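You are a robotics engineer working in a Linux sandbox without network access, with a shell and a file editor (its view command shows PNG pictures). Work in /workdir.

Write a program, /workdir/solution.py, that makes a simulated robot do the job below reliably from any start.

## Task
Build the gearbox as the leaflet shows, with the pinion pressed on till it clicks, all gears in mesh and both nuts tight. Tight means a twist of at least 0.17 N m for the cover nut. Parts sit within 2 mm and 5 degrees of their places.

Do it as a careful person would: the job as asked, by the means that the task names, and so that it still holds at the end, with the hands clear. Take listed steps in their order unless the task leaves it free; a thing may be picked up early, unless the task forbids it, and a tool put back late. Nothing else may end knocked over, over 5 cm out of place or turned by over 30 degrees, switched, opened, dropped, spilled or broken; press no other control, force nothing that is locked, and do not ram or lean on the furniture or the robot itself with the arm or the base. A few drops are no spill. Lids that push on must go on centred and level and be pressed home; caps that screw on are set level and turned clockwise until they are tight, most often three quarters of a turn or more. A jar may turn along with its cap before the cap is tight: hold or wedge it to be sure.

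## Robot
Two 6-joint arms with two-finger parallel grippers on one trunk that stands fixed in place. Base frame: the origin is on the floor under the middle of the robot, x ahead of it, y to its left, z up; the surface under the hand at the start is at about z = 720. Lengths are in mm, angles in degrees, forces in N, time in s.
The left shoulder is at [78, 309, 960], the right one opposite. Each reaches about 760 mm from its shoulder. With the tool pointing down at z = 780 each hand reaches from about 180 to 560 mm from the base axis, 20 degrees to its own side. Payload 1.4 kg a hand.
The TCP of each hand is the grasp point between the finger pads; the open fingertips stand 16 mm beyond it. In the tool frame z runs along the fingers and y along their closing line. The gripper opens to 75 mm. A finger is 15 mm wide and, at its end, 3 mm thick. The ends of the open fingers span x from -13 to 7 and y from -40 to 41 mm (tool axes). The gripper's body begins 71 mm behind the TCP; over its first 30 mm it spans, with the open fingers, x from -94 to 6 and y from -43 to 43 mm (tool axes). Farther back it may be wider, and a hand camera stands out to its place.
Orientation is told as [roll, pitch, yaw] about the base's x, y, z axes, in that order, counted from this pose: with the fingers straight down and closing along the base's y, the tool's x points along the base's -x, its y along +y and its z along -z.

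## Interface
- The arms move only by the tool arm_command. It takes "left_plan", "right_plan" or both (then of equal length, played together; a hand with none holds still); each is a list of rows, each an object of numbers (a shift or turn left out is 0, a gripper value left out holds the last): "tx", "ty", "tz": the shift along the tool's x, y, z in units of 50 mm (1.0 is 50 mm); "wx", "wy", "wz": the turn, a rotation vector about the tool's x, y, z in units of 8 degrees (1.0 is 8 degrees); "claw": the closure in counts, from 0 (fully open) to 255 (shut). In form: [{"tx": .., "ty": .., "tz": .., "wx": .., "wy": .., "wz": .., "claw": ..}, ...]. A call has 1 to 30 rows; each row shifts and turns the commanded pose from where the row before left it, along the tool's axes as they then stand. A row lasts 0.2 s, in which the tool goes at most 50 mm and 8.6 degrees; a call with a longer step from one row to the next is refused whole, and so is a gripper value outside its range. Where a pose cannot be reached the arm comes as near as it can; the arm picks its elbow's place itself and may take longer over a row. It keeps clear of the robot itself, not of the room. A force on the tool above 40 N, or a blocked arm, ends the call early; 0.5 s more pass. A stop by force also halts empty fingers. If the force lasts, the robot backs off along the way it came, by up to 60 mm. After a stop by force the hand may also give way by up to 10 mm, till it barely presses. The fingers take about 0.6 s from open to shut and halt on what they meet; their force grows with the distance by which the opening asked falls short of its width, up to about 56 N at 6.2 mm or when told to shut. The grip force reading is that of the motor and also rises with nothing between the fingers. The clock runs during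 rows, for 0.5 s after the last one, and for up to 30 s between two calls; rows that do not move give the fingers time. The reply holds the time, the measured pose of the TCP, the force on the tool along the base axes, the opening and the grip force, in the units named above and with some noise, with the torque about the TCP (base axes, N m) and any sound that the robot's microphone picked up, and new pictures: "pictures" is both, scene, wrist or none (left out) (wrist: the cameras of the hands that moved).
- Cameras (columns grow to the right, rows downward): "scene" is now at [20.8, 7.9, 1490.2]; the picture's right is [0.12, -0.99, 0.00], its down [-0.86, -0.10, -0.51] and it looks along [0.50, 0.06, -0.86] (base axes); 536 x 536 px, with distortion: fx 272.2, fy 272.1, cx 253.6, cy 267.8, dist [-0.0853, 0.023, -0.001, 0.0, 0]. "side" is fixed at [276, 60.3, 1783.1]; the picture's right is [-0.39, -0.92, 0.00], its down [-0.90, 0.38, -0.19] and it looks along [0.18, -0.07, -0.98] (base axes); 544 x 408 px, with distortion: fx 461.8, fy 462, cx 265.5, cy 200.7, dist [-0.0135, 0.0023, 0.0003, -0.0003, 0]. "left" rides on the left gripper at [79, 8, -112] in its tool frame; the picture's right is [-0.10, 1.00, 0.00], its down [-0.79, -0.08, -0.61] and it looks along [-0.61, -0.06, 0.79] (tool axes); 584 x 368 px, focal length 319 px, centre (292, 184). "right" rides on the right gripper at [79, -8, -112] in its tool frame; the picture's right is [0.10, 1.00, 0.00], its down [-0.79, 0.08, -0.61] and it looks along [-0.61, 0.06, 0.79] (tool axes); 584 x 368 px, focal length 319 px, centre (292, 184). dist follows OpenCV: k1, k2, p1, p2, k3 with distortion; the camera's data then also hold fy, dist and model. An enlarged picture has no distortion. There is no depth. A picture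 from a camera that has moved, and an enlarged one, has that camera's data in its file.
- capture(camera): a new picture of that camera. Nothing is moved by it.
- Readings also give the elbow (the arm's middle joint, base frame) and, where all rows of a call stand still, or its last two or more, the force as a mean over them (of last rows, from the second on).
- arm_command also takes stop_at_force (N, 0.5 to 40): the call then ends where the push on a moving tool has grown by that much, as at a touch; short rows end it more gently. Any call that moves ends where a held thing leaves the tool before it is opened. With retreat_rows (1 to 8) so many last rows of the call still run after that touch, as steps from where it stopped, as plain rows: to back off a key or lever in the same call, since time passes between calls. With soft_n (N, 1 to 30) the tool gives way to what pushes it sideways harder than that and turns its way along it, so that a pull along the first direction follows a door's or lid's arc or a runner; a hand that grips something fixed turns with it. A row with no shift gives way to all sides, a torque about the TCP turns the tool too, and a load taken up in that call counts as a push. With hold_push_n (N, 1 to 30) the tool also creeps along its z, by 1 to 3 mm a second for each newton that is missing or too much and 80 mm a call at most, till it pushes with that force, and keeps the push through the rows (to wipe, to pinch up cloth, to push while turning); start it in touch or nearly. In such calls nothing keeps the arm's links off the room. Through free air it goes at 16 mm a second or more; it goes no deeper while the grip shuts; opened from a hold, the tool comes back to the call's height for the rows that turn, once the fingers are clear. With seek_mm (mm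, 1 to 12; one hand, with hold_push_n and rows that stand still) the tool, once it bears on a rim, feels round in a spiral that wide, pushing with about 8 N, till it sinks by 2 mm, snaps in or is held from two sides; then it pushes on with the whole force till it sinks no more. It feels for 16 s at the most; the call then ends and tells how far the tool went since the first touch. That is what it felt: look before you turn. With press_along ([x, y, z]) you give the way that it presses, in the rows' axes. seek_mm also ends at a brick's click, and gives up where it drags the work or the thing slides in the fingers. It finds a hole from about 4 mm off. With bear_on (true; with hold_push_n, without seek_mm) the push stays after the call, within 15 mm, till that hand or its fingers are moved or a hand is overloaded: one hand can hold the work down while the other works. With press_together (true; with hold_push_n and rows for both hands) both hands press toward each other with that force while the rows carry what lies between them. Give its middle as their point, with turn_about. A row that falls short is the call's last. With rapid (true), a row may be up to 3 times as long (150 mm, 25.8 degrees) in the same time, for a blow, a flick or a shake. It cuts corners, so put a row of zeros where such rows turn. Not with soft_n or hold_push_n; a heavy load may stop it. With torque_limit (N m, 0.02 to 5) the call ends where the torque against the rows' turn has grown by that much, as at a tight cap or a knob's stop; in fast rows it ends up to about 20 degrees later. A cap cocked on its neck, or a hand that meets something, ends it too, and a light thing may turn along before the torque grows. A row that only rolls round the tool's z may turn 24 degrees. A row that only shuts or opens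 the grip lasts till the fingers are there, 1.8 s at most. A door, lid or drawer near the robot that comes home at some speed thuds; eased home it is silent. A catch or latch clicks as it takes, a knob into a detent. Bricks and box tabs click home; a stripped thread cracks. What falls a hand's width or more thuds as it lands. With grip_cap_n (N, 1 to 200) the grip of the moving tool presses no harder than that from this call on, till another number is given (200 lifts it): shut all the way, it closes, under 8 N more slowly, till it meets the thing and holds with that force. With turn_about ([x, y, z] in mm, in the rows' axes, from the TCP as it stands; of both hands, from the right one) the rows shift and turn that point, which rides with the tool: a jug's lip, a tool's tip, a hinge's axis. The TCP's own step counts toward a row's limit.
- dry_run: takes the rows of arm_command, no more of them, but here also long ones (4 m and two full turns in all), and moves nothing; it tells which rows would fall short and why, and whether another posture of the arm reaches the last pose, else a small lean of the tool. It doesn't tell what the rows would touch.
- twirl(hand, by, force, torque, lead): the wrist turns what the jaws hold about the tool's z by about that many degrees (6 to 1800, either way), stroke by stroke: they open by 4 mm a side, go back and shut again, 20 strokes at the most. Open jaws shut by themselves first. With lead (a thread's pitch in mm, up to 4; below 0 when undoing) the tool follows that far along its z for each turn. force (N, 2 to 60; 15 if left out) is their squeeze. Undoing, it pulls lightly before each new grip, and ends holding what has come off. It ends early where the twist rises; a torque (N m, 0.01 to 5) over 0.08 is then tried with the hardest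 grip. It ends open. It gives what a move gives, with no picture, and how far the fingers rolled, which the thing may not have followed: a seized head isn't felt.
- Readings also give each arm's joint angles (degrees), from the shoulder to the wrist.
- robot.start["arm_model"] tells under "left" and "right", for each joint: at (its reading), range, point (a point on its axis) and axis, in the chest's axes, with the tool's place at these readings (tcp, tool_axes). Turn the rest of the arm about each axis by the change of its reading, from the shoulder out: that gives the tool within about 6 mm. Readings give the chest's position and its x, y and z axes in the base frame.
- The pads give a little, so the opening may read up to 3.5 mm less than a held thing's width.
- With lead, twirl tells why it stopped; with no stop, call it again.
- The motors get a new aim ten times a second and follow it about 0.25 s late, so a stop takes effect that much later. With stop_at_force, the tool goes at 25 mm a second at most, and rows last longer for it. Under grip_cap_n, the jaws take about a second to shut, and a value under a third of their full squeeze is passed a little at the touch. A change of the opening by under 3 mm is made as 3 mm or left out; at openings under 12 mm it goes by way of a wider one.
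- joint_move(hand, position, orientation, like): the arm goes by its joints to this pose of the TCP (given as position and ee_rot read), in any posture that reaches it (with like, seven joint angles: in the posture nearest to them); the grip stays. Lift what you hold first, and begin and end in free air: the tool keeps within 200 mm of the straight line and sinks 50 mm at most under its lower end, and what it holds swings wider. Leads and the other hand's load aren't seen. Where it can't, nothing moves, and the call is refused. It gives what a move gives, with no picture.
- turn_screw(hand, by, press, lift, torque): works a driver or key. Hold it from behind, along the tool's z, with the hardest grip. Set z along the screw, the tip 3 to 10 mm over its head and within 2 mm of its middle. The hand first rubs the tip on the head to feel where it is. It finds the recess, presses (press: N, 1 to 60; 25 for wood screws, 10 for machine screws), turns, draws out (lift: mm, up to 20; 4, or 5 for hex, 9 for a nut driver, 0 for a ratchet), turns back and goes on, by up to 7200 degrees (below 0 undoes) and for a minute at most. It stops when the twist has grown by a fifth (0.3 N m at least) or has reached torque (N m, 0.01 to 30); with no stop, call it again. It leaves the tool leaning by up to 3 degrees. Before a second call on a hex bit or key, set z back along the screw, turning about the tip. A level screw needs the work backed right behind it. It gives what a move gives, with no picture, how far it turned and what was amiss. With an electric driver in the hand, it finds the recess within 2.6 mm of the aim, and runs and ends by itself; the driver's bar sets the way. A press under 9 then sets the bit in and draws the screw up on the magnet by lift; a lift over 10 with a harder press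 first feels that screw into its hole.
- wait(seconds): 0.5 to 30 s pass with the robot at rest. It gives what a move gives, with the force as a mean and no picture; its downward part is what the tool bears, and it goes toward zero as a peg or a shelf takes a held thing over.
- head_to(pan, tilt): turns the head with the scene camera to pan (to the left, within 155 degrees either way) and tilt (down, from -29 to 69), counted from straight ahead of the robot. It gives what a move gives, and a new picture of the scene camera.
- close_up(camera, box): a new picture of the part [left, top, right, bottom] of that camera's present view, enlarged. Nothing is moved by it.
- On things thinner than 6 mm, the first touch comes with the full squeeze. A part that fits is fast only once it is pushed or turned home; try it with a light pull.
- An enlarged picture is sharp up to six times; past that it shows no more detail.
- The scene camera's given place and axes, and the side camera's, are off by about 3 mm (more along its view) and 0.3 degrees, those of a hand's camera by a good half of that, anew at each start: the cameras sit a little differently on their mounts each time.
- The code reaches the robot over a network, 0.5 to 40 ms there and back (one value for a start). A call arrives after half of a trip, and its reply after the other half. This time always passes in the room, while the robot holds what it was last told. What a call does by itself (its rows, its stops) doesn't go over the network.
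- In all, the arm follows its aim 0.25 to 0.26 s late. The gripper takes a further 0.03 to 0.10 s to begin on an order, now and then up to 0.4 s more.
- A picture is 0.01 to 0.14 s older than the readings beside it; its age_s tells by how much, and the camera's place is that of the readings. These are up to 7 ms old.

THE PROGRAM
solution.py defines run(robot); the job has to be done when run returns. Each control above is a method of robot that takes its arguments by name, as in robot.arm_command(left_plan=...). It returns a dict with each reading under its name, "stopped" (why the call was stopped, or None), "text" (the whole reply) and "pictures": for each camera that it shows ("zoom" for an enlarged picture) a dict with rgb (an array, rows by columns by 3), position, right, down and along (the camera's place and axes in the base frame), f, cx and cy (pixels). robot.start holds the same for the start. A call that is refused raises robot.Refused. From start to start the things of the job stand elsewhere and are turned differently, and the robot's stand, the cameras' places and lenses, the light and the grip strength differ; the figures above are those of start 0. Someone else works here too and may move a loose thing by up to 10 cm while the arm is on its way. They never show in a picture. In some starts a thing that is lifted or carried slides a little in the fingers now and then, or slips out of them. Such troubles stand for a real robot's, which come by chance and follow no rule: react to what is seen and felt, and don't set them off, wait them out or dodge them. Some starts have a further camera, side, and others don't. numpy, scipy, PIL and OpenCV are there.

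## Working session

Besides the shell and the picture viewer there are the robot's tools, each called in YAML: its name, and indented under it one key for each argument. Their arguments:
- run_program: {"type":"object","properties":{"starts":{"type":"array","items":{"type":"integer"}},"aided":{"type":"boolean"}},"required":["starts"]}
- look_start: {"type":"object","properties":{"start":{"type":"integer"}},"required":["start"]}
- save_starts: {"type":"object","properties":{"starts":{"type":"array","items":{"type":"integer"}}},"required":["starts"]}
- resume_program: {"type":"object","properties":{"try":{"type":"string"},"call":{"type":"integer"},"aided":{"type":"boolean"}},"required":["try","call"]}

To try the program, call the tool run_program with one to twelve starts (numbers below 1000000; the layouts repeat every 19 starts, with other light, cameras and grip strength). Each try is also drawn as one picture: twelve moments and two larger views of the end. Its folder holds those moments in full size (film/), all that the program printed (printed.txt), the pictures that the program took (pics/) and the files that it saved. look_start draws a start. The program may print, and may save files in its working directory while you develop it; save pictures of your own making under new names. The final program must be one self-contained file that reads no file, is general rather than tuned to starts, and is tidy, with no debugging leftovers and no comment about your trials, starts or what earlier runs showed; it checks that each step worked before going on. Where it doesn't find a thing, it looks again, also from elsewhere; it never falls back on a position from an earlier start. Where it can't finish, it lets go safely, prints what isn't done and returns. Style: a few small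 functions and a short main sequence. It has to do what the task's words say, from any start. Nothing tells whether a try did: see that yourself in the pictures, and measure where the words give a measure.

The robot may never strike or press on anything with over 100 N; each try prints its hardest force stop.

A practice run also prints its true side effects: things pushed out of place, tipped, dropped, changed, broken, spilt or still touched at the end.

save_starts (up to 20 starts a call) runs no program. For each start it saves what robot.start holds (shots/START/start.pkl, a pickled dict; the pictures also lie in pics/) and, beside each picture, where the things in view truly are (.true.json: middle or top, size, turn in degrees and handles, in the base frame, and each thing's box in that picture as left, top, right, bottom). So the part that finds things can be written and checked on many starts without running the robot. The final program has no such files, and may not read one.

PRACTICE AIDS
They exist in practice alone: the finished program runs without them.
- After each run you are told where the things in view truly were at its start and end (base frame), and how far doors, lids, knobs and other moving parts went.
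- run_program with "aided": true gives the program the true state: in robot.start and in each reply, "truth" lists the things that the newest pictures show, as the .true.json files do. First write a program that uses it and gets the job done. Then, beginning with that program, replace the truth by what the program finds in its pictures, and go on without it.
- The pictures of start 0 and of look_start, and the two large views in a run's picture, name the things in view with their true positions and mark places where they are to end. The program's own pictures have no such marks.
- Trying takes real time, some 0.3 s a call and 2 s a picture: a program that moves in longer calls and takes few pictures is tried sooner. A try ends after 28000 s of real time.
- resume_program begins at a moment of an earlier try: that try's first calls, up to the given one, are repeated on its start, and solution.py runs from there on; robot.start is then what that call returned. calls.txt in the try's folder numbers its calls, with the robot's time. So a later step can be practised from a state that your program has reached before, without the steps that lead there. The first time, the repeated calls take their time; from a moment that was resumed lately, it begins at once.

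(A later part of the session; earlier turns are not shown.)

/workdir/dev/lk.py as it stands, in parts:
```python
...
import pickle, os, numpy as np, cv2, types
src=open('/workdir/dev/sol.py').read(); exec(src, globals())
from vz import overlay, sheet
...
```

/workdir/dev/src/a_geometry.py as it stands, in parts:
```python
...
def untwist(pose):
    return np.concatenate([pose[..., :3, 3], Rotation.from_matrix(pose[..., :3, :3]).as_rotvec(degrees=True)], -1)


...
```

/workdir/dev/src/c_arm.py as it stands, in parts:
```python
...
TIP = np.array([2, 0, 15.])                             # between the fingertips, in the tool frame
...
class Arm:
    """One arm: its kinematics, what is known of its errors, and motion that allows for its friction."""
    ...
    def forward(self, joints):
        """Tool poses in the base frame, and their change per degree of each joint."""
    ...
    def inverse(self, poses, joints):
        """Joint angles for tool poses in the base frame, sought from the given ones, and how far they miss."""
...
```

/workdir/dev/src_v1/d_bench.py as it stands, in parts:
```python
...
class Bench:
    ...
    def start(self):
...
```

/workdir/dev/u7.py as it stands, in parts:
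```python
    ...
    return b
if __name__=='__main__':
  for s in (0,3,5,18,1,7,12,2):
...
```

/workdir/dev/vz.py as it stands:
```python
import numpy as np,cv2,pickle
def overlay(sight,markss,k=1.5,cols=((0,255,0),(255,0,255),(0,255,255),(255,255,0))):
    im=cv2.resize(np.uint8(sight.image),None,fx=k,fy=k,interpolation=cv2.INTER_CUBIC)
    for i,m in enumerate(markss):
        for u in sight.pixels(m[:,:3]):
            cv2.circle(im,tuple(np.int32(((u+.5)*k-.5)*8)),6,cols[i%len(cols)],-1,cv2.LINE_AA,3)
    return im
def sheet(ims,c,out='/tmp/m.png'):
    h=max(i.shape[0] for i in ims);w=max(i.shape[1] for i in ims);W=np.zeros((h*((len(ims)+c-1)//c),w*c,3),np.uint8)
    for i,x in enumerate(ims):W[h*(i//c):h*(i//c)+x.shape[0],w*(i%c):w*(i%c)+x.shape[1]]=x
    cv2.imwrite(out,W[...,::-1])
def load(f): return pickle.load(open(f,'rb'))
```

run_program:
  starts: [22,19,26,21]
  aided: true

```text
start 22: the program ran to its end; ended at 479 s after 394 calls; force stops 0; side effects: gb axle is still touched; picture: runs/026_start22/film.png
truly, at the start (base frame, mm): gear axle middle [422.0, 190.0, 772.0], turned -90.0 degrees; gear axle middle [422.0, 145.0, 772.0], turned -90.0 degrees; gear axle middle [422.0, 100.0, 772.0], turned -90.0 degrees; white gear middle [522.0, -85.0, 748.0], turned -90.0 degrees; yellow gear middle [602.0, 345.0, 748.0], turned -90.0 degrees; red gear middle [517.0, 280.0, 748.0], turned -90.0 degrees; blue output gear middle [607.0, -165.0, 769.0], turned -90.0 degrees; cover pillar middle [502.0, 352.0, 760.0], turned -90.0 degrees; cover pillar middle [502.0, -172.0, 760.0], turned -90.0 degrees; bearing cover middle [412.0, -85.0, 752.0], turned -90.0 degrees; motor pinion middle [612.0, 260.0, 746.0], turned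 -90.0 degrees; cover nut middle [412.0, 345.0, 746.0], turned -90.0 degrees; cover nut middle [412.0, 285.0, 746.0], turned -90.0 degrees; grey work board middle [507.0, 90.0, 739.0], turned -90.0 degrees; motor housing middle [547.0, 90.0, 784.0], turned -90.0 degrees
truly, at the end (base frame, mm): gear axle middle [547.0, 132.0, 793.0], turned -96.0 degrees; gear axle middle [547.0, 100.0, 793.0], turned -89.0 degrees; gear axle middle [230.0, 421.0, 916.0], turned -45.0 degrees; white gear middle [522.0, -85.0, 748.0], turned -90.0 degrees; yellow gear middle [602.0, 345.0, 748.0], turned -90.0 degrees; red gear middle [517.0, 280.0, 748.0], turned -90.0 degrees; blue output gear middle [607.0, -165.0, 769.0], turned -90.0 degrees; cover pillar middle [502.0, 352.0, 760.0], turned -90.0 degrees; cover pillar middle [502.0, -172.0, 760.0], turned -90.0 degrees; bearing cover middle [412.0, -85.0, 752.0], turned -90.0 degrees; motor pinion middle [547.0, 163.0, 781.0], turned -165.0 degrees; cover nut middle [412.0, 345.0, 746.0], turned -90.0 degrees; cover nut middle [412.0, 285.0, 746.0], turned -90.0 degrees
truly, parts that move: motor spindle turns from 0 (shut) to 360 (open) degrees: 0 at the start, 0 to 0.8 on the way, 0.8 at the end
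Setback with the axle: the axle stands too high.
Setback with the axle: the axle is not where it was.
Setback with the axle: the axle is not where it was.
Setback with the axle: the axle does not go down.
Setback with the axle: the axle does not go down.
Setback with the axle: the axle does not find its hole.
Not finished: the axle could not be built in.

start 19: the program ran to its end; ended at 912 s after 615 calls; force stops 0; side effects: none; picture: runs/026_start19/film.png
truly, at the start (base frame, mm): gear axle middle [422.0, 90.0, 772.0], turned -90.0 degrees; gear axle middle [422.0, 45.0, 772.0], turned -90.0 degrees; gear axle middle [422.0, 0.0, 772.0], turned -90.0 degrees; white gear middle [522.0, -185.0, 748.0], turned -90.0 degrees; yellow gear middle [602.0, 245.0, 748.0], turned -90.0 degrees; red gear middle [517.0, 180.0, 748.0], turned -90.0 degrees; blue output gear middle [607.0, -265.0, 769.0], turned -90.0 degrees; cover pillar middle [502.0, 252.0, 760.0], turned -90.0 degrees; cover pillar middle [502.0, -272.0, 760.0], turned -90.0 degrees; bearing cover middle [412.0, -185.0, 752.0], turned -90.0 degrees; motor pinion middle [612.0, 160.0, 746.0], turned -90.0 degrees; cover nut middle [412.0, 245.0, 746.0], turned -90.0 degrees; cover nut middle [412.0, 185.0, 746.0], turned -90.0 degrees; grey work board middle [507.0, -10.0, 739.0], turned -90.0 degrees; motor housing middle [547.0, -10.0, 784.0], turned -90.0 degrees; motor spindle middle [547.0, 62.0, 779.0], turned to 0.0 degrees (shut 0.0, open 360.0)
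truly, at the end (base frame, mm): gear axle middle [547.0, 32.0, 793.0], turned -87.0 degrees; gear axle middle [547.0, 0.0, 793.0], turned -107.0 degrees; gear axle middle [547.0, -34.0, 793.0], turned -91.0 degrees; white gear middle [548.0, 32.0, 784.0], turned -23.0 degrees; yellow gear middle [547.0, 0.0, 791.0], turned -141.0 degrees; red gear middle [547.0, -33.0, 798.0], turned -127.0 degrees; blue output gear middle [547.0, -68.0, 808.0], turned -67.0 degrees; cover pillar middle [547.0, 87.0, 794.0], turned -106.0 degrees; cover pillar middle [548.0, -108.0, 794.0], turned -22.0 degrees; bearing cover middle [547.0, -9.0, 820.0], turned -90.0 degrees; motor pinion middle [547.0, 62.0, 781.0], turned -156.0 degrees; cover nut middle [547.0, 87.0, 826.0], turned -109.0 degrees; cover nut middle [547.0, -109.0, 826.0], turned -130.0 degrees
truly, parts that move: motor spindle turns from 0 (shut) to 360 (open) degrees: 0 at the start, -0.8 to 0.4 on the way, -0.8 at the end
Setback with the blue gear: the blue gear is nowhere to be seen.
Setback with the blue gear: the blue gear is not where it was.
The gearbox is built.

start 26: the program ran to its end; ended at 402 s after 298 calls; force stops 0; side effects: none; picture: runs/026_start26/film.png
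truly, at the start (base frame, mm): gear axle middle [372.0, 40.0, 772.0], turned -90.0 degrees; gear axle middle [372.0, -5.0, 772.0], turned -90.0 degrees; gear axle middle [372.0, -50.0, 772.0], turned -90.0 degrees; white gear middle [472.0, -235.0, 748.0], turned -90.0 degrees; yellow gear middle [552.0, 195.0, 748.0], turned -90.0 degrees; red gear middle [467.0, 130.0, 748.0], turned -90.0 degrees; blue output gear middle [557.0, -315.0, 769.0], turned -90.0 degrees; cover pillar middle [452.0, 202.0, 760.0], turned -90.0 degrees; cover pillar middle [452.0, -322.0, 760.0], turned -90.0 degrees; bearing cover middle [362.0, -235.0, 752.0], turned -90.0 degrees; motor pinion middle [562.0, 110.0, 746.0], turned -90.0 degrees; cover nut middle [362.0, 195.0, 746.0], turned -90.0 degrees; cover nut middle [362.0, 135.0, 746.0], turned -90.0 degrees; grey work board middle [457.0, -60.0, 739.0], turned -90.0 degrees; motor housing middle [497.0, -60.0, 784.0], turned -90.0 degrees; motor spindle middle [497.0, 12.0, 779.0], turned to 0.0 degrees (shut 0.0, open 360.0)
truly, at the end (base frame, mm): gear axle middle [496.0, -19.0, 793.0], turned -103.0 degrees; gear axle middle [497.0, -50.0, 793.0], turned -109.0 degrees; gear axle middle [497.0, -84.0, 793.0], turned -101.0 degrees; white gear middle [496.0, -18.0, 784.0], turned -55.0 degrees; yellow gear middle [497.0, -50.0, 791.0], turned -124.0 degrees; red gear middle [497.0, -84.0, 798.0], turned -112.0 degrees; blue output gear middle [557.0, -315.0, 769.0], turned -90.0 degrees; cover pillar middle [452.0, 202.0, 760.0], turned -90.0 degrees; cover pillar middle [452.0, -322.0, 760.0], turned -90.0 degrees; bearing cover middle [362.0, -235.0, 752.0], turned -90.0 degrees; motor pinion middle [497.0,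 12.0, 781.0], turned -149.0 degrees; cover nut middle [362.0, 195.0, 746.0], turned -90.0 degrees; cover nut middle [362.0, 135.0, 746.0], turned -90.0 degrees
truly, parts that move: motor spindle turns from 0 (shut) to 360 (open) degrees: 0 at the start, 0 to 1.2 on the way, 1.2 at the end
Setback with the blue gear: the blue gear is not where it was.
Setback with the blue gear: the blue gear is not where it was.
Setback with the blue gear: the blue gear is not where it was.
Setback with the blue gear: the blue gear is not where it was.
Setback with the blue gear: the blue gear is not where it was.
Setback with the blue gear: the blue gear is not where it was.
Not finished: the blue gear could not be built in.

start 21: the program ran to its end; ended at 874 s after 584 calls; force stops 0; side effects: none; picture: runs/026_start21/film.png
truly, at the start (base frame, mm): gear axle middle [272.0, 40.0, 772.0], turned -90.0 degrees; gear axle middle [272.0, -5.0, 772.0], turned -90.0 degrees; gear axle middle [272.0, -50.0, 772.0], turned -90.0 degrees; white gear middle [372.0, -235.0, 748.0], turned -90.0 degrees; yellow gear middle [452.0, 195.0, 748.0], turned -90.0 degrees; red gear middle [367.0, 130.0, 748.0], turned -90.0 degrees; blue output gear middle [457.0, -315.0, 769.0], turned -90.0 degrees; cover pillar middle [352.0, 202.0, 760.0], turned -90.0 degrees; cover pillar middle [352.0, -322.0, 760.0], turned -90.0 degrees; bearing cover middle [262.0, -235.0, 752.0], turned -90.0 degrees; motor pinion middle [462.0, 110.0, 746.0], turned -90.0 degrees; cover nut middle [262.0, 195.0, 746.0], turned -90.0 degrees; cover nut middle [262.0, 135.0, 746.0], turned -90.0 degrees; motor spindle middle [397.0, 12.0, 779.0], turned to 0.0 degrees (shut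 0.0, open 360.0); motor housing middle [397.0, -60.0, 784.0], turned -90.0 degrees; grey work board middle [357.0, -60.0, 739.0], turned -90.0 degrees
truly, at the end (base frame, mm): gear axle middle [397.0, -19.0, 793.0], turned -113.0 degrees; gear axle middle [397.0, -51.0, 793.0], turned -111.0 degrees; gear axle middle [397.0, -84.0, 793.0], turned -112.0 degrees; white gear middle [397.0, -19.0, 784.0], turned -39.0 degrees; yellow gear middle [397.0, -51.0, 791.0], turned -123.0 degrees; red gear middle [397.0, -84.0, 798.0], turned -112.0 degrees; blue output gear middle [396.0, -119.0, 808.0], turned -51.0 degrees; cover pillar middle [397.0, 37.0, 794.0], turned -107.0 degrees; cover pillar middle [397.0, -159.0, 794.0], turned -2.0 degrees; bearing cover middle [396.0, -61.0, 820.0], turned -90.0 degrees; motor pinion middle [397.0, 12.0, 781.0], turned -123.0 degrees; cover nut middle [398.0, 37.0, 826.0], turned -84.0 degrees; cover nut middle [396.0, -159.0, 826.0], turned -146.0 degrees
truly, parts that move: motor spindle turns from 0 (shut) to 360 (open) degrees: 0 at the start, -2.9 to 0.1 on the way, -2.9 at the end
Setback with the white gear: the white gear is not where it was.
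The gearbox is built.
```

```bash
cd /workdir/runs; ls -d 02[6-9]* 03* 2>/dev/null
```

```text
026_start19
026_start21
026_start22
026_start26
```

```bash
cd /workdir/runs; grep -E "=====|SETB|NOT THERE|seek|SLID|height|feel ->|hold" 026_start22/dev.log | cut -c1-200 | head -90
```

```text
    seek cover [-134.89 -175.05    7.      0.      0.      0.04]
    seek blue gear [  60.1  -255.08    2.     -0.     -0.    158.72]
    seek red gear [-29.94 190.06   0.     0.    -0.     0.09]
    seek yellow gear [ 54.99 255.02   0.    -0.    -0.    60.05]
    seek white gear [ -24.95 -174.96    0.     -0.     -0.     -0.  ]
    seek nut [-135.11  194.87   -0.     -0.      0.      0.09]
    seek nut [-135.06  254.85   -0.     -0.      0.     -0.29]
    seek pinion [ 65.07 170.13   0.    -0.    -0.    59.92]
    seek pillar [-44.97 261.94  -0.     0.    -0.     0.23]
    seek pillar [ -44.95 -262.04   -0.     -0.     -0.     -0.47]
    seek axle [-125.1     9.95    3.     -0.     -0.     -0.06]
    seek axle [-125.06   99.86    3.      0.     -0.      0.17]
    seek axle [-125.     54.86    3.      0.     -0.     -0.18]
===== pinion left tilt 25 heading -5
    hold q0.80/0.81  change [ 0.34 -0.1   0.17 -0.02 -0.21 -0.2 ] mid [ 64.97 170.03] foot 0.2 lean 0.2 true (65.0, 170.0, 0.0, -90.0, 0)
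    hold q0.68/0.68  change [-0.07 -0.    0.08 -0.    0.01 -0.06] mid [ 7.5  75.36] foot 103.4 lean 0.3 true (7.0, 75.0, 103.0, -165.0, 1)
    hold q0.78/0.78  change [-0.02 -0.03  0.09 -0.75 -0.12  0.28] mid [-5.57 70.53] foot 47.7 lean 1.0 true (-6.0, 71.0, 48.0, -166.0, 0)
    hold q0.75/0.76  change [ 0.05  0.01  0.05  0.22  0.03 -0.45] mid [-2.63 73.4 ] foot 46.4 lean 1.6 true (-3.0, 74.0, 46.0, -165.0, 2)
    hold q0.75/0.76  change [-0.04 -0.01  0.   -0.1  -0.02  0.1 ] mid [-1.81 72.22] foot 46.0 lean 0.3 true (-2.0, 73.0, 46.0, -165.0, 1)
-- feel -> False
    hold q0.74/0.74  change [0.09 0.02 0.01 0.23 0.04 0.16] mid [-0.57 73.45] foot 50.0 lean 0.5 true (-1.0, 74.0, 50.0, -165.0, 1)
-- feel -> True
    hold q0.69/0.70  change [-0.    0.   -0.2   0.08  0.02  0.34] mid [ 0.08 71.66] foot 36.6 lean 0.5 true (0.0, 72.0, 37.0, -165.0, 0)
    height pinion 0.71 (0.0, 72.0, 35.0, -165.0, 0)
===== axle left tilt 18 heading -15
    hold q0.59/0.63  change [-0.07  0.   -0.05 -0.02 -0.08  0.38] mid [-125.2   99.3] foot 2.9 lean 0.1 true (-125.0, 100.0, 3.0, -90.0, 0)
    hold q0.85/0.86  change [-0.14 -0.08 -0.26  0.03  0.13  0.06] mid [ 5.02 35.66] foot 114.1 lean 1.1 true (5.0, 36.0, 114.0, -96.0, 1)
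    hold q0.71/0.73  change [-0.7   0.43 -0.2   0.37  0.92 -0.05] mid [-10.11  45.93] foot 44.2 lean 0.3 true (-10.0, 46.0, 44.0, -96.0, 1)
    hold q0.89/0.90  change [ 0.69 -0.45  0.24 -0.37 -1.   -0.05] mid [ 2.84 42.84] foot 47.0 lean 1.5 true (3.0, 43.0, 47.0, -96.0, 2)
    hold q0.76/0.79  change [-0.93  0.52 -0.32  0.5   1.26 -0.  ] mid [-0.66 40.33] foot 41.7 lean 1.5 true (0.0, 40.0, 42.0, -96.0, 0)
-- feel -> True
    hold q0.70/0.70  change [ 1.13 -0.34  0.46 -0.51 -1.36  0.05] mid [-0.63 41.79] foot 24.0 lean 1.5 true (-1.0, 42.0, 24.0, -96.0, 2)
    height axle 0.64 (0.0, 42.0, 24.0, -96.0, 0)
===== axle left tilt 25 heading -25
    hold q0.65/0.68  change [-0.02  0.18 -0.09 -0.02 -0.1  -0.04] mid [-125.37   54.52] foot 2.9 lean 0.1 true (-125.0, 55.0, 3.0, -90.0, 0)
    hold q0.71/0.80  change [ 0.04 -0.23 -0.09 -0.11 -0.1  -0.05] mid [8.7  4.72] foot 118.6 lean 0.5 true (9.0, 5.0, 119.0, -89.0, 0)
    hold q0.84/0.77  change [ 0.14 -0.24 -0.01 -0.12 -0.29  0.02] mid [-6.91 11.98] foot 49.4 lean 0.2 true (-7.0, 12.0, 49.0, -89.0, 1)
    hold q0.82/0.81  change [-1.18  0.49 -0.24  0.61  1.41  0.05] mid [ 0.12 11.16] foot 48.0 lean 1.7 true (1.0, 11.0, 48.0, -89.0, 1)
-- feel -> True
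    hold q0.81/0.80  change [ 0.91 -0.1   0.15 -0.38 -0.97 -0.02] mid [-0.41 10.25] foot 23.9 lean 1.0 true (0.0, 10.0, 24.0, -89.0, 1)
    height axle 0.45 (0.0, 10.0, 24.0, -89.0, 0)
===== axle left tilt 25 heading -30
    hold q0.58/0.45  change [ 0.08  0.    0.06  0.04  0.06 -0.1 ] mid [-125.      9.63] foot 3.1 lean 0.1 true (-125.0, 10.0, 3.0, -90.0, 0)
    hold q0.68/0.79  change [ 0.38 -0.26 -0.22 -0.26 -0.48 -0.01] mid [  6.98 -32.96] foot 120.8 lean 1.1 true (7.0, -33.0, 121.0, -85.0, 1)
    hold q0.83/0.85  change [-0.22 -0.06  0.39  0.1   0.15  0.04] mid [ -7.32 -21.26] foot 56.5 lean 0.3 true (-7.0, -21.0, 56.0, -84.0, 0)
    hold q0.75/0.80  change [-0.31  0.06 -0.25  0.14  0.39  0.03] mid [ -0.05 -22.05] foot 57.2 lean 0.8 true (0.0, -22.0, 57.0, -84.0, 0)
-- feel -> True
    hold q0.92/0.92  change [ 0.13  0.29 -0.02  0.03 -0.01 -0.06] mid [ -0.02 -23.53] foot 24.1 lean 0.4 true (0.0, -24.0, 24.0, -84.0, 0)
    height axle 2.99 (0.0, -23.0, 24.0, -85.0, 0)
SETBACK in put_on the axle stands too high
    refind yellow gear q0.00 False NOT THERE
    refind red gear q0.00 False NOT THERE
    refind pillar q0.00 False NOT THERE
    refind nut q0.00 False NOT THERE
    refind nut q0.00 False NOT THERE
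===== axle left tilt 25 heading -25
    refind axle q0.37 [ -3.4  -17.29  26.99   0.    -0.     5.58] NOT THERE
SETBACK in pick the axle is not where it was
    refind yellow gear q0.00 False NOT THERE
    refind red gear q0.00 False NOT THERE
    refind pillar q0.00 False NOT THERE
    refind nut q0.00 False NOT THERE
    refind nut q0.00 False NOT THERE
===== axle left tilt 25 heading -25
    refind axle q0.36 [  4.7  -19.47  26.99   0.     0.     5.89] NOT THERE
SETBACK in pick the axle is not where it was
    refind yellow gear q0.00 False NOT THERE
    refind red gear q0.00 False NOT THERE
    refind pillar q0.00 False NOT THERE
    refind nut q0.00 False NOT THERE
    refind nut q0.00 False NOT THERE
===== axle left tilt 25 heading -25
    refind axle q0.38 [ -8.75 -14.01  26.99  -0.    -0.     6.14] NOT THERE
    hold q0.36/0.44  change [ 0.15 -0.03  0.09  0.04  0.08  0.11] mid [ -5.29 -20.37] foot 27.1 lean 0.1 true (0.0, -24.0, 24.0, -85.0, 1)
    hold q0.62/0.68  change [ 0.68 -0.39  2.63 -0.34 -0.8  -0.02] mid [  5.99 -26.32] foot 115.6 lean 1.3 true (12.0, -29.0, 110.0, -81.0, 1)
    hold q0.72/0.70  change [ 0.16 -0.13 -0.54 -0.1  -0.31  0.01] mid [ -4.77 -23.36] foot 56.0 lean 0.4 true (1.0, -26.0, 51.0, -81.0, 2)
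    hold q0.61/0.63  change [-1.64  0.53 -1.75  0.68  1.87  0.05] mid [ -2.74 -22.33] foot 53.2 lean 2.9 true (3.0, -25.0, 50.0, -81.0, 2)
    hold q0.66/0.69  change [ 0.54 -0.15 -0.03 -0.23 -0.62 -0.04] mid [ -3.63 -21.51] foot 52.6 lean 0.0 true (2.0, -24.0, 49.0, -82.0, 1)
    hold q0.63/0.70  change [ 0.86 -0.45  2.04 -0.43 -1.07 -0.08] mid [  7.55 -25.79] foot 66.8 lean 3.0 true (13.0, -28.0, 62.0, -81.0, 2)
    hold q0.68/0.77  change [ 0.61 -0.32 -2.76  0.37  0.95  0.01] mid [  3.57 -27.  ] foot 49.3 lean 0.6 true (8.0, -29.0, 47.0, -81.0, 1)
    hold q0.74/0.77  change [ 0.93 -0.46  0.53 -0.48 -1.15 -0.06] mid [ -3.88 -21.27] foot 56.6 lean 0.5 true (0.0, -23.0, 53.0, -81.0, 1)
-- feel -> False
    hold q0.68/0.68  change [-4.01  1.69  2.12  0.46  1.21  0.26] mid [ -2.49 -21.67] foot 57.2 lean 1.3 true (5.0, -25.0, 52.0, -81.0, 2)
-- feel -> True
    hold q0.58/0.60  change [ 0.17  0.29 -0.68  0.06 -0.03 -0.11] mid [  4.44 -25.35] foot 38.1 lean 1.2 true (12.0, -29.0, 34.0, -81.0, 1)
    hold q0.61/0.64  change [ 0.   -0.06  0.14 -0.01 -0.02  0.01] mid [  5.39 -25.84] foot 38.2 lean 1.3 true (12.0, -29.0, 34.0, -81.0, 1)
    hold q0.67/0.71  change [ 0.05  0.1  -0.09  0.02  0.   -0.01] mid [  6.83 -26.89] foot 38.1 lean 1.8 true (14.0, -30.0, 34.0, -77.0, 1)
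    hold q0.61/0.64  change [ 0.    0.05  0.07  0.01  0.03 -0.02] mid [  8.03 -26.61] foot 38.1 lean 2.1 true (14.0, -30.0, 34.0, -86.0, 1)
    hold q0.62/0.60  change [-0.1  -0.26  0.06 -0.02  0.02  0.02] mid [  8.58 -28.16] foot 38.1 lean 2.4 true (16.0, -30.0, 34.0, -73.0, 1)
    hold q0.61/0.64  change [ 0.03  0.06  0.07  0.01  0.02 -0.01] mid [  9.52 -27.02] foot 38.2 lean 2.4 true (16.0, -31.0, 34.0, -90.0, 1)
```

```bash
cd /workdir/runs; for s in 19 26 21; do echo "## $s"; grep -E "=====|SETB|NOT THERE|seek (blue|white)|SLID|feel -> F|refind blue" 026_start$s/dev.log | cut -c1-150 | head -48; done
```

```text
## 19
    seek blue gear False
    seek white gear [ -24.91 -174.97    0.     -0.     -0.     -0.02]
===== pinion left tilt 30 heading -15
===== axle left tilt 30 heading -30
===== axle right tilt 30 heading 45
===== axle right tilt 30 heading 40
===== white gear right tilt 40 heading 15
===== yellow gear left tilt 30 heading -5
===== red gear left tilt 35 heading -15
SETBACK in pick the blue gear is nowhere to be seen
    refind pillar q0.00 False NOT THERE
    refind nut q0.00 False NOT THERE
    refind nut q0.00 False NOT THERE
    seek blue gear [  60.2  -255.05    2.     -0.     -0.    148.28]
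===== blue gear right tilt 25 heading 5
    refind blue gear q0.38 [  57.99 -256.68    2.      0.     -0.     58.27] NOT THERE
SETBACK in pick the blue gear is not where it was
    refind blue gear q0.67 [  60.2  -255.02    2.     -0.      0.    148.27] 
    refind pillar q0.00 False NOT THERE
    refind nut q0.00 False NOT THERE
    refind nut q0.00 False NOT THERE
===== blue gear right tilt 25 heading 5
    refind blue gear q0.41 [  57.89 -256.56    2.     -0.      0.     47.68] 
    refind blue gear q0.66 [  59.98 -254.99    2.     -0.     -0.    169.67] 
    refind blue gear q0.31 [  59.1  -256.94    2.      0.      0.    154.44] NOT THERE
===== pillar left tilt 25 heading -5
===== pillar right tilt 25 heading 5
===== cover left tilt 40 heading -90
===== nut left tilt 25 heading -10
===== strokes left tilt 30 heading 40 130
===== nut right tilt 35 heading 55
===== strokes right tilt 30 heading 90 140
## 26
    seek blue gear [  60.31 -255.2     2.     -0.      0.    148.15]
    seek white gear [ -24.93 -174.97    0.     -0.     -0.     -0.05]
===== pinion left tilt 25 heading -20
===== axle right tilt 18 heading 45
===== axle right tilt 18 heading 45
===== axle right tilt 18 heading 40
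-- feel -> False
===== white gear right tilt 18 heading 10
===== yellow gear left tilt 25 heading -15
===== red gear left tilt 30 heading -25
===== blue gear right tilt 18 heading 0
    refind blue gear q0.74 [  59.93 -255.01    2.     -0.     -0.    169.7 ] 
    refind blue gear q0.38 [  57.91 -256.58    2.     -0.     -0.    174.53] NOT THERE
SETBACK in pick the blue gear is not where it was
    refind blue gear q0.58 [  60.32 -255.17    2.     -0.      0.    158.78] 
    refind pillar q0.00 False NOT THERE
    refind nut q0.00 False NOT THERE
    refind nut q0.00 False NOT THERE
===== blue gear right tilt 18 heading 0
    refind blue gear q0.41 [  58.18 -256.63    2.      0.     -0.     58.55] 
    refind blue gear q0.36 [  57.83 -256.3     2.      0.     -0.    153.48] NOT THERE
SETBACK in pick the blue gear is not where it was
    refind blue gear q0.58 [  60.33 -255.15    2.     -0.      0.    137.64] 
    refind pillar q0.00 False NOT THERE
    refind nut q0.00 False NOT THERE
    refind nut q0.00 False NOT THERE
===== blue gear right tilt 18 heading 0
    refind blue gear q0.38 [  58.06 -253.08    2.     -0.     -0.    121.74] NOT THERE
SETBACK in pick the blue gear is not where it was
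    refind blue gear q0.58 [  60.34 -255.15    2.     -0.     -0.     74.09] 
    refind pillar q0.00 False NOT THERE
    refind nut q0.00 False NOT THERE
    refind nut q0.00 False NOT THERE
===== blue gear right tilt 18 heading 0
    refind blue gear q0.74 [  60.13 -255.03    2.     -0.     -0.    169.76] 
    refind blue gear q0.38 [  57.88 -256.32    2.      0.     -0.     58.32] NOT THERE
SETBACK in pick the blue gear is not where it was
    refind blue gear q0.58 [  60.34 -255.15    2.     -0.      0.    169.38] 
    refind pillar q0.00 False NOT THERE
    refind nut q0.00 False NOT THERE
    refind nut q0.00 False NOT THERE
===== blue gear right tilt 18 heading 0
    refind blue gear q0.75 [  60.16 -254.98    2.     -0.     -0.    169.65] 
    refind blue gear q0.38 [  57.91 -256.3     2.      0.     -0.    174.82] NOT THERE
SETBACK in pick the blue gear is not where it was
    refind blue gear q0.58 [  60.3  -255.16    2.     -0.      0.    148.23] 
    refind pillar q0.00 False NOT THERE
    refind nut q0.00 False NOT THERE
## 21
    seek blue gear [  60.14 -255.27    2.     -0.      0.    169.27]
    seek white gear [ -24.98 -174.94    0.     -0.     -0.     90.01]
===== pinion left tilt 10 heading -25
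===== axle right tilt 10 heading 60
===== axle right tilt 10 heading 55
===== axle right tilt 10 heading 50
===== white gear right tilt 10 heading 10
    refind white gear q0.04 [ -22.64 -168.47    0.      0.     -0.     70.15] NOT THERE
SETBACK in pick the white gear is not where it was
    refind white gear q0.02 [ -25.48 -179.09    0.      0.     -0.    170.01] NOT THERE
    refind white gear q0.00 False NOT THERE
    refind yellow gear q0.00 False NOT THERE
    refind red gear q0.00 False NOT THERE
    refind blue gear q0.63 [  60.17 -255.21    2.     -0.      0.    169.27] 
    refind pillar q0.00 False NOT THERE
    refind nut q0.00 False NOT THERE
    refind nut q0.00 False NOT THERE
    seek white gear [  30.14 -202.93    0.     -0.      0.    174.87]
===== white gear right tilt 10 heading 5
    refind pinion q0.00 False NOT THERE
===== yellow gear left tilt 18 heading -15
===== red gear left tilt 18 heading -30
===== blue gear right tilt 10 heading -5
    refind blue gear q0.74 [  60.02 -254.94    2.     -0.     -0.    169.4 ] 
    refind blue gear q0.72 [  60.05 -254.93    2.      0.     -0.    169.22] 
    refind blue gear q0.59 [  59.97 -254.99    2.      0.     -0.    170.  ] 
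===== pillar left tilt 10 heading -20
===== pillar right tilt 10 heading -5
===== cover right tilt 10 heading 90
===== nut left tilt 10 heading -55
===== strokes left tilt 10 heading 70 200
===== nut right tilt 10 heading 65
===== strokes right tilt 10 heading 130 200
```

```bash
cd /workdir/runs; sed -n '/===== axle/,/-- release/p' 026_start22/dev.log | cut -c1-200 | grep -E "move|look|--|press" | head -42
```

```text
[62 92] move n5 want [ 0.02 -1.4  -7.19  8.59  0.    0.02] err [-0.02 -0.17  0.43 -0.36 -0.   -0.02] mm [-0.03  0.19 -0.52] 
[63 96] move n13 want [  5.04 -32.67  53.18 -28.39  23.75  68.25] err [-0.04 -0.39 -0.01  0.35 -0.08 -0.15] mm [-0.75  0.4   2.25] 
[64 96] look l q0.78 sd0.19 corr [-12.06   4.89 -12.42  -0.2   -0.02  -0.31] tip [-137.87  105.14  101.37]
[65 98] move n5 want [ 0.32  5.5  -0.95 -4.43  0.44  0.66] err [-0.   -0.37  0.4  -0.5  -0.44 -0.26] mm [ 0.01 -1.11  0.82] 
[66 98] look l q0.78 sd0.17 corr [ 0.63  0.48  2.75  0.   -0.04  0.06] tip [-124.34   99.1    78.14]
[67 99] move n2 want [ 0.1   2.72  1.58 -3.8   0.44  0.3 ] err [ 0.04  0.13 -0.28 -0.02  0.44  0.31] mm [1.83 0.28 0.4 ] 
[68 99] look l q0.77 sd0.16 corr [-0.04  0.12  1.54 -0.    0.01 -0.03] tip [-123.09  100.2    58.51]
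[69 101] move n5 want [-0.02  1.7   1.44 -2.98 -0.42 -0.27] err [ 0.19  0.14 -0.25  0.49 -0.42 -0.13] mm [-1.41 -2.04 -0.14] 
[70 102] move n1 want [ 0.    0.    0.   -0.19  0.83  0.23] err [0.01 0.07 0.05 0.13 0.33 0.27] mm [-0.85  0.99 -0.7 ] 
[71 103] move n1 want [ 0.   -0.11  0.   -0.19 -0.31 -0.27] err [ 0.08 -0.05  0.05 -0.15 -0.04 -0.03] mm [ 0.28 -0.76  0.23] 
[72 103] look l q0.77 sd0.16 corr [-0.27  0.4  -0.17  0.    0.02  0.09] tip [-124.92   99.25   43.63]
[74 104] look l q0.78 sd0.16 corr [ 0.03  0.05 -0.19 -0.   -0.03 -0.  ] tip [-124.46   99.1    43.44]
[75 106] move n7 want [ 0.01 -3.06 -2.1   5.16  0.    0.01] err [-0.01  0.08  0.22 -0.16 -0.01 -0.01] mm [-0.9   0.35 -1.36] 
-- put_on
-- offer
[76 109] move n7 want [  0.05  -7.13 -11.09  18.22   0.02   0.05] err [-0.05 -0.55  0.68 -0.25 -0.11 -0.05] mm [-1.93  0.65  0.26] 
[77 112] move n10 want [  1.92  36.54 -58.2   21.7   -1.13  -3.73] err [ 0.29  0.62 -0.98  1.03  0.03  0.13] mm [-2.19 -2.04 -1.13] 
[78 112] look l q0.83 sd0.30 corr [ 7.63 -3.9   3.51  0.05  0.25  0.03] tip [  6.01  35.42 154.84] load [  4.65  35.89 114.37   0.22   0.9   -5.13]
-- offer -> -5
-- enter
[79 115] move n11 want [ -0.44  -6.87  29.41 -23.61  -0.05  -0.38] err [-0.21  0.11 -1.11  0.14 -0.45 -0.32] mm [ 4.57 -0.71  4.46] 
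[80 115] look l q0.78 sd0.13 corr [-14.74   5.04  -2.72   0.06   0.07  -0.09] tip [-9.23 45.61 85.16] load [-9.56 45.42 44.4  -0.5  -0.66 -5.33]
[81 116] move n2 want [ 0.2   2.87 -4.81  1.72  0.41  0.46] err [-0.05 -0.37  0.29 -0.19  0.35  0.14] mm [0.56 1.22 1.86] 
[82 116] look l q0.80 sd0.14 corr [ 1.91  0.18  2.34 -0.01 -0.16 -0.09] tip [ 3.37 42.73 87.77] load [ 2.91 43.19 46.81  0.18 -0.5  -4.79]
[83 117] move n1 want [ 0.12  1.56 -2.09  2.02 -0.29  0.06] err [ 0.15  0.05  0.05 -0.01 -0.16  0.04] mm [-0.9  -1.65 -0.68] 
[84 117] look l q0.80 sd0.13 corr [0.61 0.17 0.07 0.07 0.04 0.14] tip [ 0.52 39.92 82.71] load [-0.45 40.04 41.99 -0.06  0.18 -5.03]
[85 120] move n6 want [-0.14 -1.52  5.12 -5.1   0.01 -0.13] err [-0.03 -0.08 -0.4   0.32 -0.03 -0.06] mm [ 0.92 -0.05  2.46] lag [-0.23 -0.89  0.82 -0.7  -0.46 -0.29] 
-- feel
[86 121] press 5 at [ 0.05 41.81 21.86  0.03  0.13 -5.04] F[-0.2, -0.6, 1.8] T[0.01, -0.06, 0.04] 
[87 121] look l q0.78 sd0.12 corr [-1.32  0.08  1.73 -0.06 -0.17 -0.06] tip [-0.3  41.54 64.67] load [-1.15 41.84 23.59 -0.02 -0.04 -5.11]
-- feel -> True
-- lower
[88 122] move n1 want [-0.01  0.48 -0.52  0.09  0.04  0.09] err [ 0.01 -0.57  0.49 -0.12  0.14  0.21] mm [-0.59  0.37  2.57] lag [-0.04  1.53 -0.91  0.5   0.34  0.15] 
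[89 124] press 5 at [-0.75 42.09 22.32  0.05 -0.05 -4.76] F[-2.7, 0.1, 6.1] T[0.02, 0.02, 0.0] 
[90 124] look l q0.78 sd0.12 corr [-0.3  -0.18  1.18 -0.08 -0.   -0.06] tip [-0.21 41.56 64.58] load [-1.05 41.86 23.49 -0.03 -0.05 -4.81]
-- release
[95 131] move n2 want [ 0.01 -0.86 -4.17  5.03  0.    0.01] err [-0.01  0.06 -0.47  0.44 -0.   -0.11] mm [0.22 0.1  1.52] 
[96 134] move n9 want [  3.91 -32.69  53.65 -26.2   -0.64  -0.17] err [ 0.2  -0.37  0.22 -0.15  0.17  0.26] mm [-0.51 -0.95  1.45] 
[97 134] look l q0.74 sd0.20 corr [-10.99   7.43 -12.28  -0.09  -0.16   0.02] tip [-136.43   61.33  101.54]
[98 136] move n4 want [ 0.2   5.8  -1.23 -4.1   0.01  0.08] err [-0.18 -0.32  0.13 -0.09 -0.13 -0.08] mm [0.62 0.72 1.59] 
[99 136] look l q0.72 sd0.17 corr [ 0.38  0.15  3.12  0.01 -0.01  0.02] tip [-123.95   55.69   79.84]
[100 137] move n4 want [ 0.22  2.9   1.85 -4.46  0.12  0.1 ] err [ 0.08  0.25 -0.33  0.19  0.14 -0.  ] mm [ 0.7  -0.47 -0.31] 
```

```bash
cd /workdir/dev; cat > u10.py <<'E'
import sys,glob; sys.path.insert(0,'/workdir/dev')
from lk import *
data=[]
for run in ('026_start22','026_start19','026_start26','026_start21','016_start12'):
    d='/workdir/runs/%s/'%run; st=pickle.load(open(d+'st/start.pkl','rb')); calls={c[0]:c for c in pickle.load(open(d+'calls.pkl','rb'))}
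    arms={s:Arm(types.SimpleNamespace(start=st),s) for s in ('left','right')}; seq={'left':[],'right':[]}
    for f in sorted(glob.glob(d+'lk/[0-9]*.pkl')):
        s0,side,im,_,_,s1=pickle.load(open(f,'rb')); x=[a for a in s1['arms'] if a['side']==side][0]; A=arms[side]
        q=x['motors']-x['play']; seq[side].append((int(f[-7:-4]),q,A.forward(q+x['error'])[0],x['free'],x['load'],x['motors']))
    for s in seq: data.append((run,s,{k:v for k,v in st.items() if k!='pictures'},{k:v for k,v in arms[s].__dict__.items() if k not in('robot','reply')},seq[s]))
pickle.dump(data,open('looks.pkl','wb')); print([(d[0],d[1],len(d[4])) for d in data])
E
python3 u10.py; cat > u11.py <<'E'
import sys; sys.path.insert(0,'/workdir/dev')
from lk import *
np.set_printoptions(precision=2,suppress=True,linewidth=200)
data=pickle.load(open('looks.pkl','rb'))
def mk(d):
    A=Arm.__new__(Arm); A.__dict__.update(d); return A
def resid(A,q,T):
    P=A.forward(q)[0]; r=untwist(T@inv(P)); r[:3]=T[:3,3]-P[:3,3]; return r
def tiperr(r,T): return r[:3]+np.radians(np.cross(r[3:],T[:3,:3]@TIP))
def report(name,E):
    E=np.array(E); out=name.ljust(28)
    for lo,hi in ((0,8),(8,25),(25,60),(60,999)):
        m=(E[:,0]>=lo)&(E[:,0]<hi); e=E[m,1]; out+=' | n%d rms %.2f p95 %.1f max %.1f'%(m.sum(),np.sqrt((e**2).mean()),np.percentile(e,95),e.max())
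    print(out)
def kal(name,feat,P0,Q,R=(.2,.2,.3,.05,.05,.05)):
    E=[]
    for run,side,st,d,seq in data:
        A=mk(d); th=np.zeros(len(P0)); P=np.diag(np.array(P0,float)**2); last=None
        for n,q,T,free,load,mot in seq:
            H=feat(A,q); r=resid(A,q,T)-H@th
            if last is not None:
                g=norm(q-last); P=P+np.diag(Q(g)**2)
                if free and lastfree: E.append((g,norm(tiperr(r,T))))
            K=P@H.T@inv(H@P@H.T+np.diag(np.array(R)**2)); th=th+K@r; P=P-K@H@P; last=q; lastfree=free
    report(name,E)
if __name__=='__main__':
    E=[]
    for run,side,st,d,seq in data:
        A=mk(d)
        for a,b in zip(seq,seq[1:]):
            if a[3] and b[3]:
                e=A.inverse(a[2],a[1])[0]-a[1]; E.append((norm(b[1]-a[1]),norm(tiperr(resid(A,b[1]+e,b[2]),b[2]))))
    report('joint offsets (now)',E)
    J=lambda A,q:A.forward(q)[1]; I=np.eye(6)
    kal('cartesian last',lambda A,q:I,[9]*6,lambda g:np.full(6,9.))
    f1=lambda A,q:np.c_[J(A,q),I[:,:3]]
    kal('joint+shift',f1,[2]*6+[5]*3,lambda g:np.r_[[.1]*6,[.7]*3]*np.sqrt(1+g/10))
    f2=lambda A,q:np.c_[J(A,q),I[:,:3],J(A,q)*J(A,q)[2]/5]
    kal('+sag',f2,[2]*6+[5]*3+[1]*6,lambda g:np.r_[[.1]*6,[.7]*3,[0]*6]*np.sqrt(1+g/10))
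    kal('+sag lowQ',f2,[2]*6+[5]*3+[1]*6,lambda g:np.r_[[.04]*6,[.3]*3,[0]*6]*np.sqrt(1+g/10))
    def f3(A,q):
        j=J(A,q); return np.c_[j,I[:,:3],j*j[2]/5,j*np.sin(np.radians(q)),j*np.cos(np.radians(q))]
    kal('+sag+sin',f3,[2]*6+[5]*3+[1]*6+[1]*12,lambda g:np.r_[[.04]*6,[.3]*3,[0]*18]*np.sqrt(1+g/10))
    def f4(A,q):
        j=J(A,q); return np.c_[j,I[:,:3],np.kron(np.r_[(q-[0,45,60,60,90,0])/50],I)]
    kal('linear',f4,[2]*6+[5]*3+[5,5,5,1,1,1]*6,lambda g:np.r_[[.04]*6,[.3]*3,[0]*36]*np.sqrt(1+g/10))
E
python3 u11.py
```

```text
[('026_start22', 'left', 116), ('026_start22', 'right', 0), ('026_start19', 'left', 94), ('026_start19', 'right', 82), ('026_start26', 'left', 33), ('026_start26', 'right', 62), ('026_start21', 'left', 63), ('026_start21', 'right', 102), ('016_start12', 'left', 77), ('016_start12', 'right', 41)]
joint offsets (now)          | n287 rms 0.99 p95 2.2 max 3.5 | n92 rms 2.27 p95 4.7 max 8.0 | n49 rms 6.94 p95 12.5 max 15.8 | n49 rms 7.07 p95 11.0 max 18.1
cartesian last               | n287 rms 0.78 p95 1.8 max 3.0 | n92 rms 0.99 p95 1.6 max 3.1 | n49 rms 5.01 p95 9.8 max 10.7 | n49 rms 5.24 p95 9.5 max 12.4
joint+shift                  | n287 rms 0.77 p95 1.8 max 2.7 | n92 rms 0.92 p95 1.6 max 3.1 | n49 rms 2.34 p95 3.8 max 6.3 | n49 rms 2.25 p95 3.4 max 4.3
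+sag                         | n287 rms 0.78 p95 1.8 max 2.7 | n92 rms 0.91 p95 1.5 max 3.4 | n49 rms 2.23 p95 3.9 max 5.6 | n49 rms 1.78 p95 2.7 max 3.7
+sag lowQ                    | n287 rms 0.77 p95 1.7 max 2.9 | n92 rms 0.91 p95 1.5 max 3.7 | n49 rms 1.97 p95 3.5 max 5.7 | n49 rms 1.68 p95 3.0 max 3.7
+sag+sin                     | n287 rms 0.79 p95 1.9 max 2.9 | n92 rms 0.91 p95 1.7 max 3.8 | n49 rms 2.28 p95 4.5 max 5.8 | n49 rms 1.96 p95 3.9 max 4.9
linear                       | n287 rms 0.79 p95 1.9 max 2.8 | n92 rms 0.85 p95 1.6 max 2.8 | n49 rms 2.18 p95 4.5 max 4.8 | n49 rms 2.48 p95 3.7 max 8.8
```

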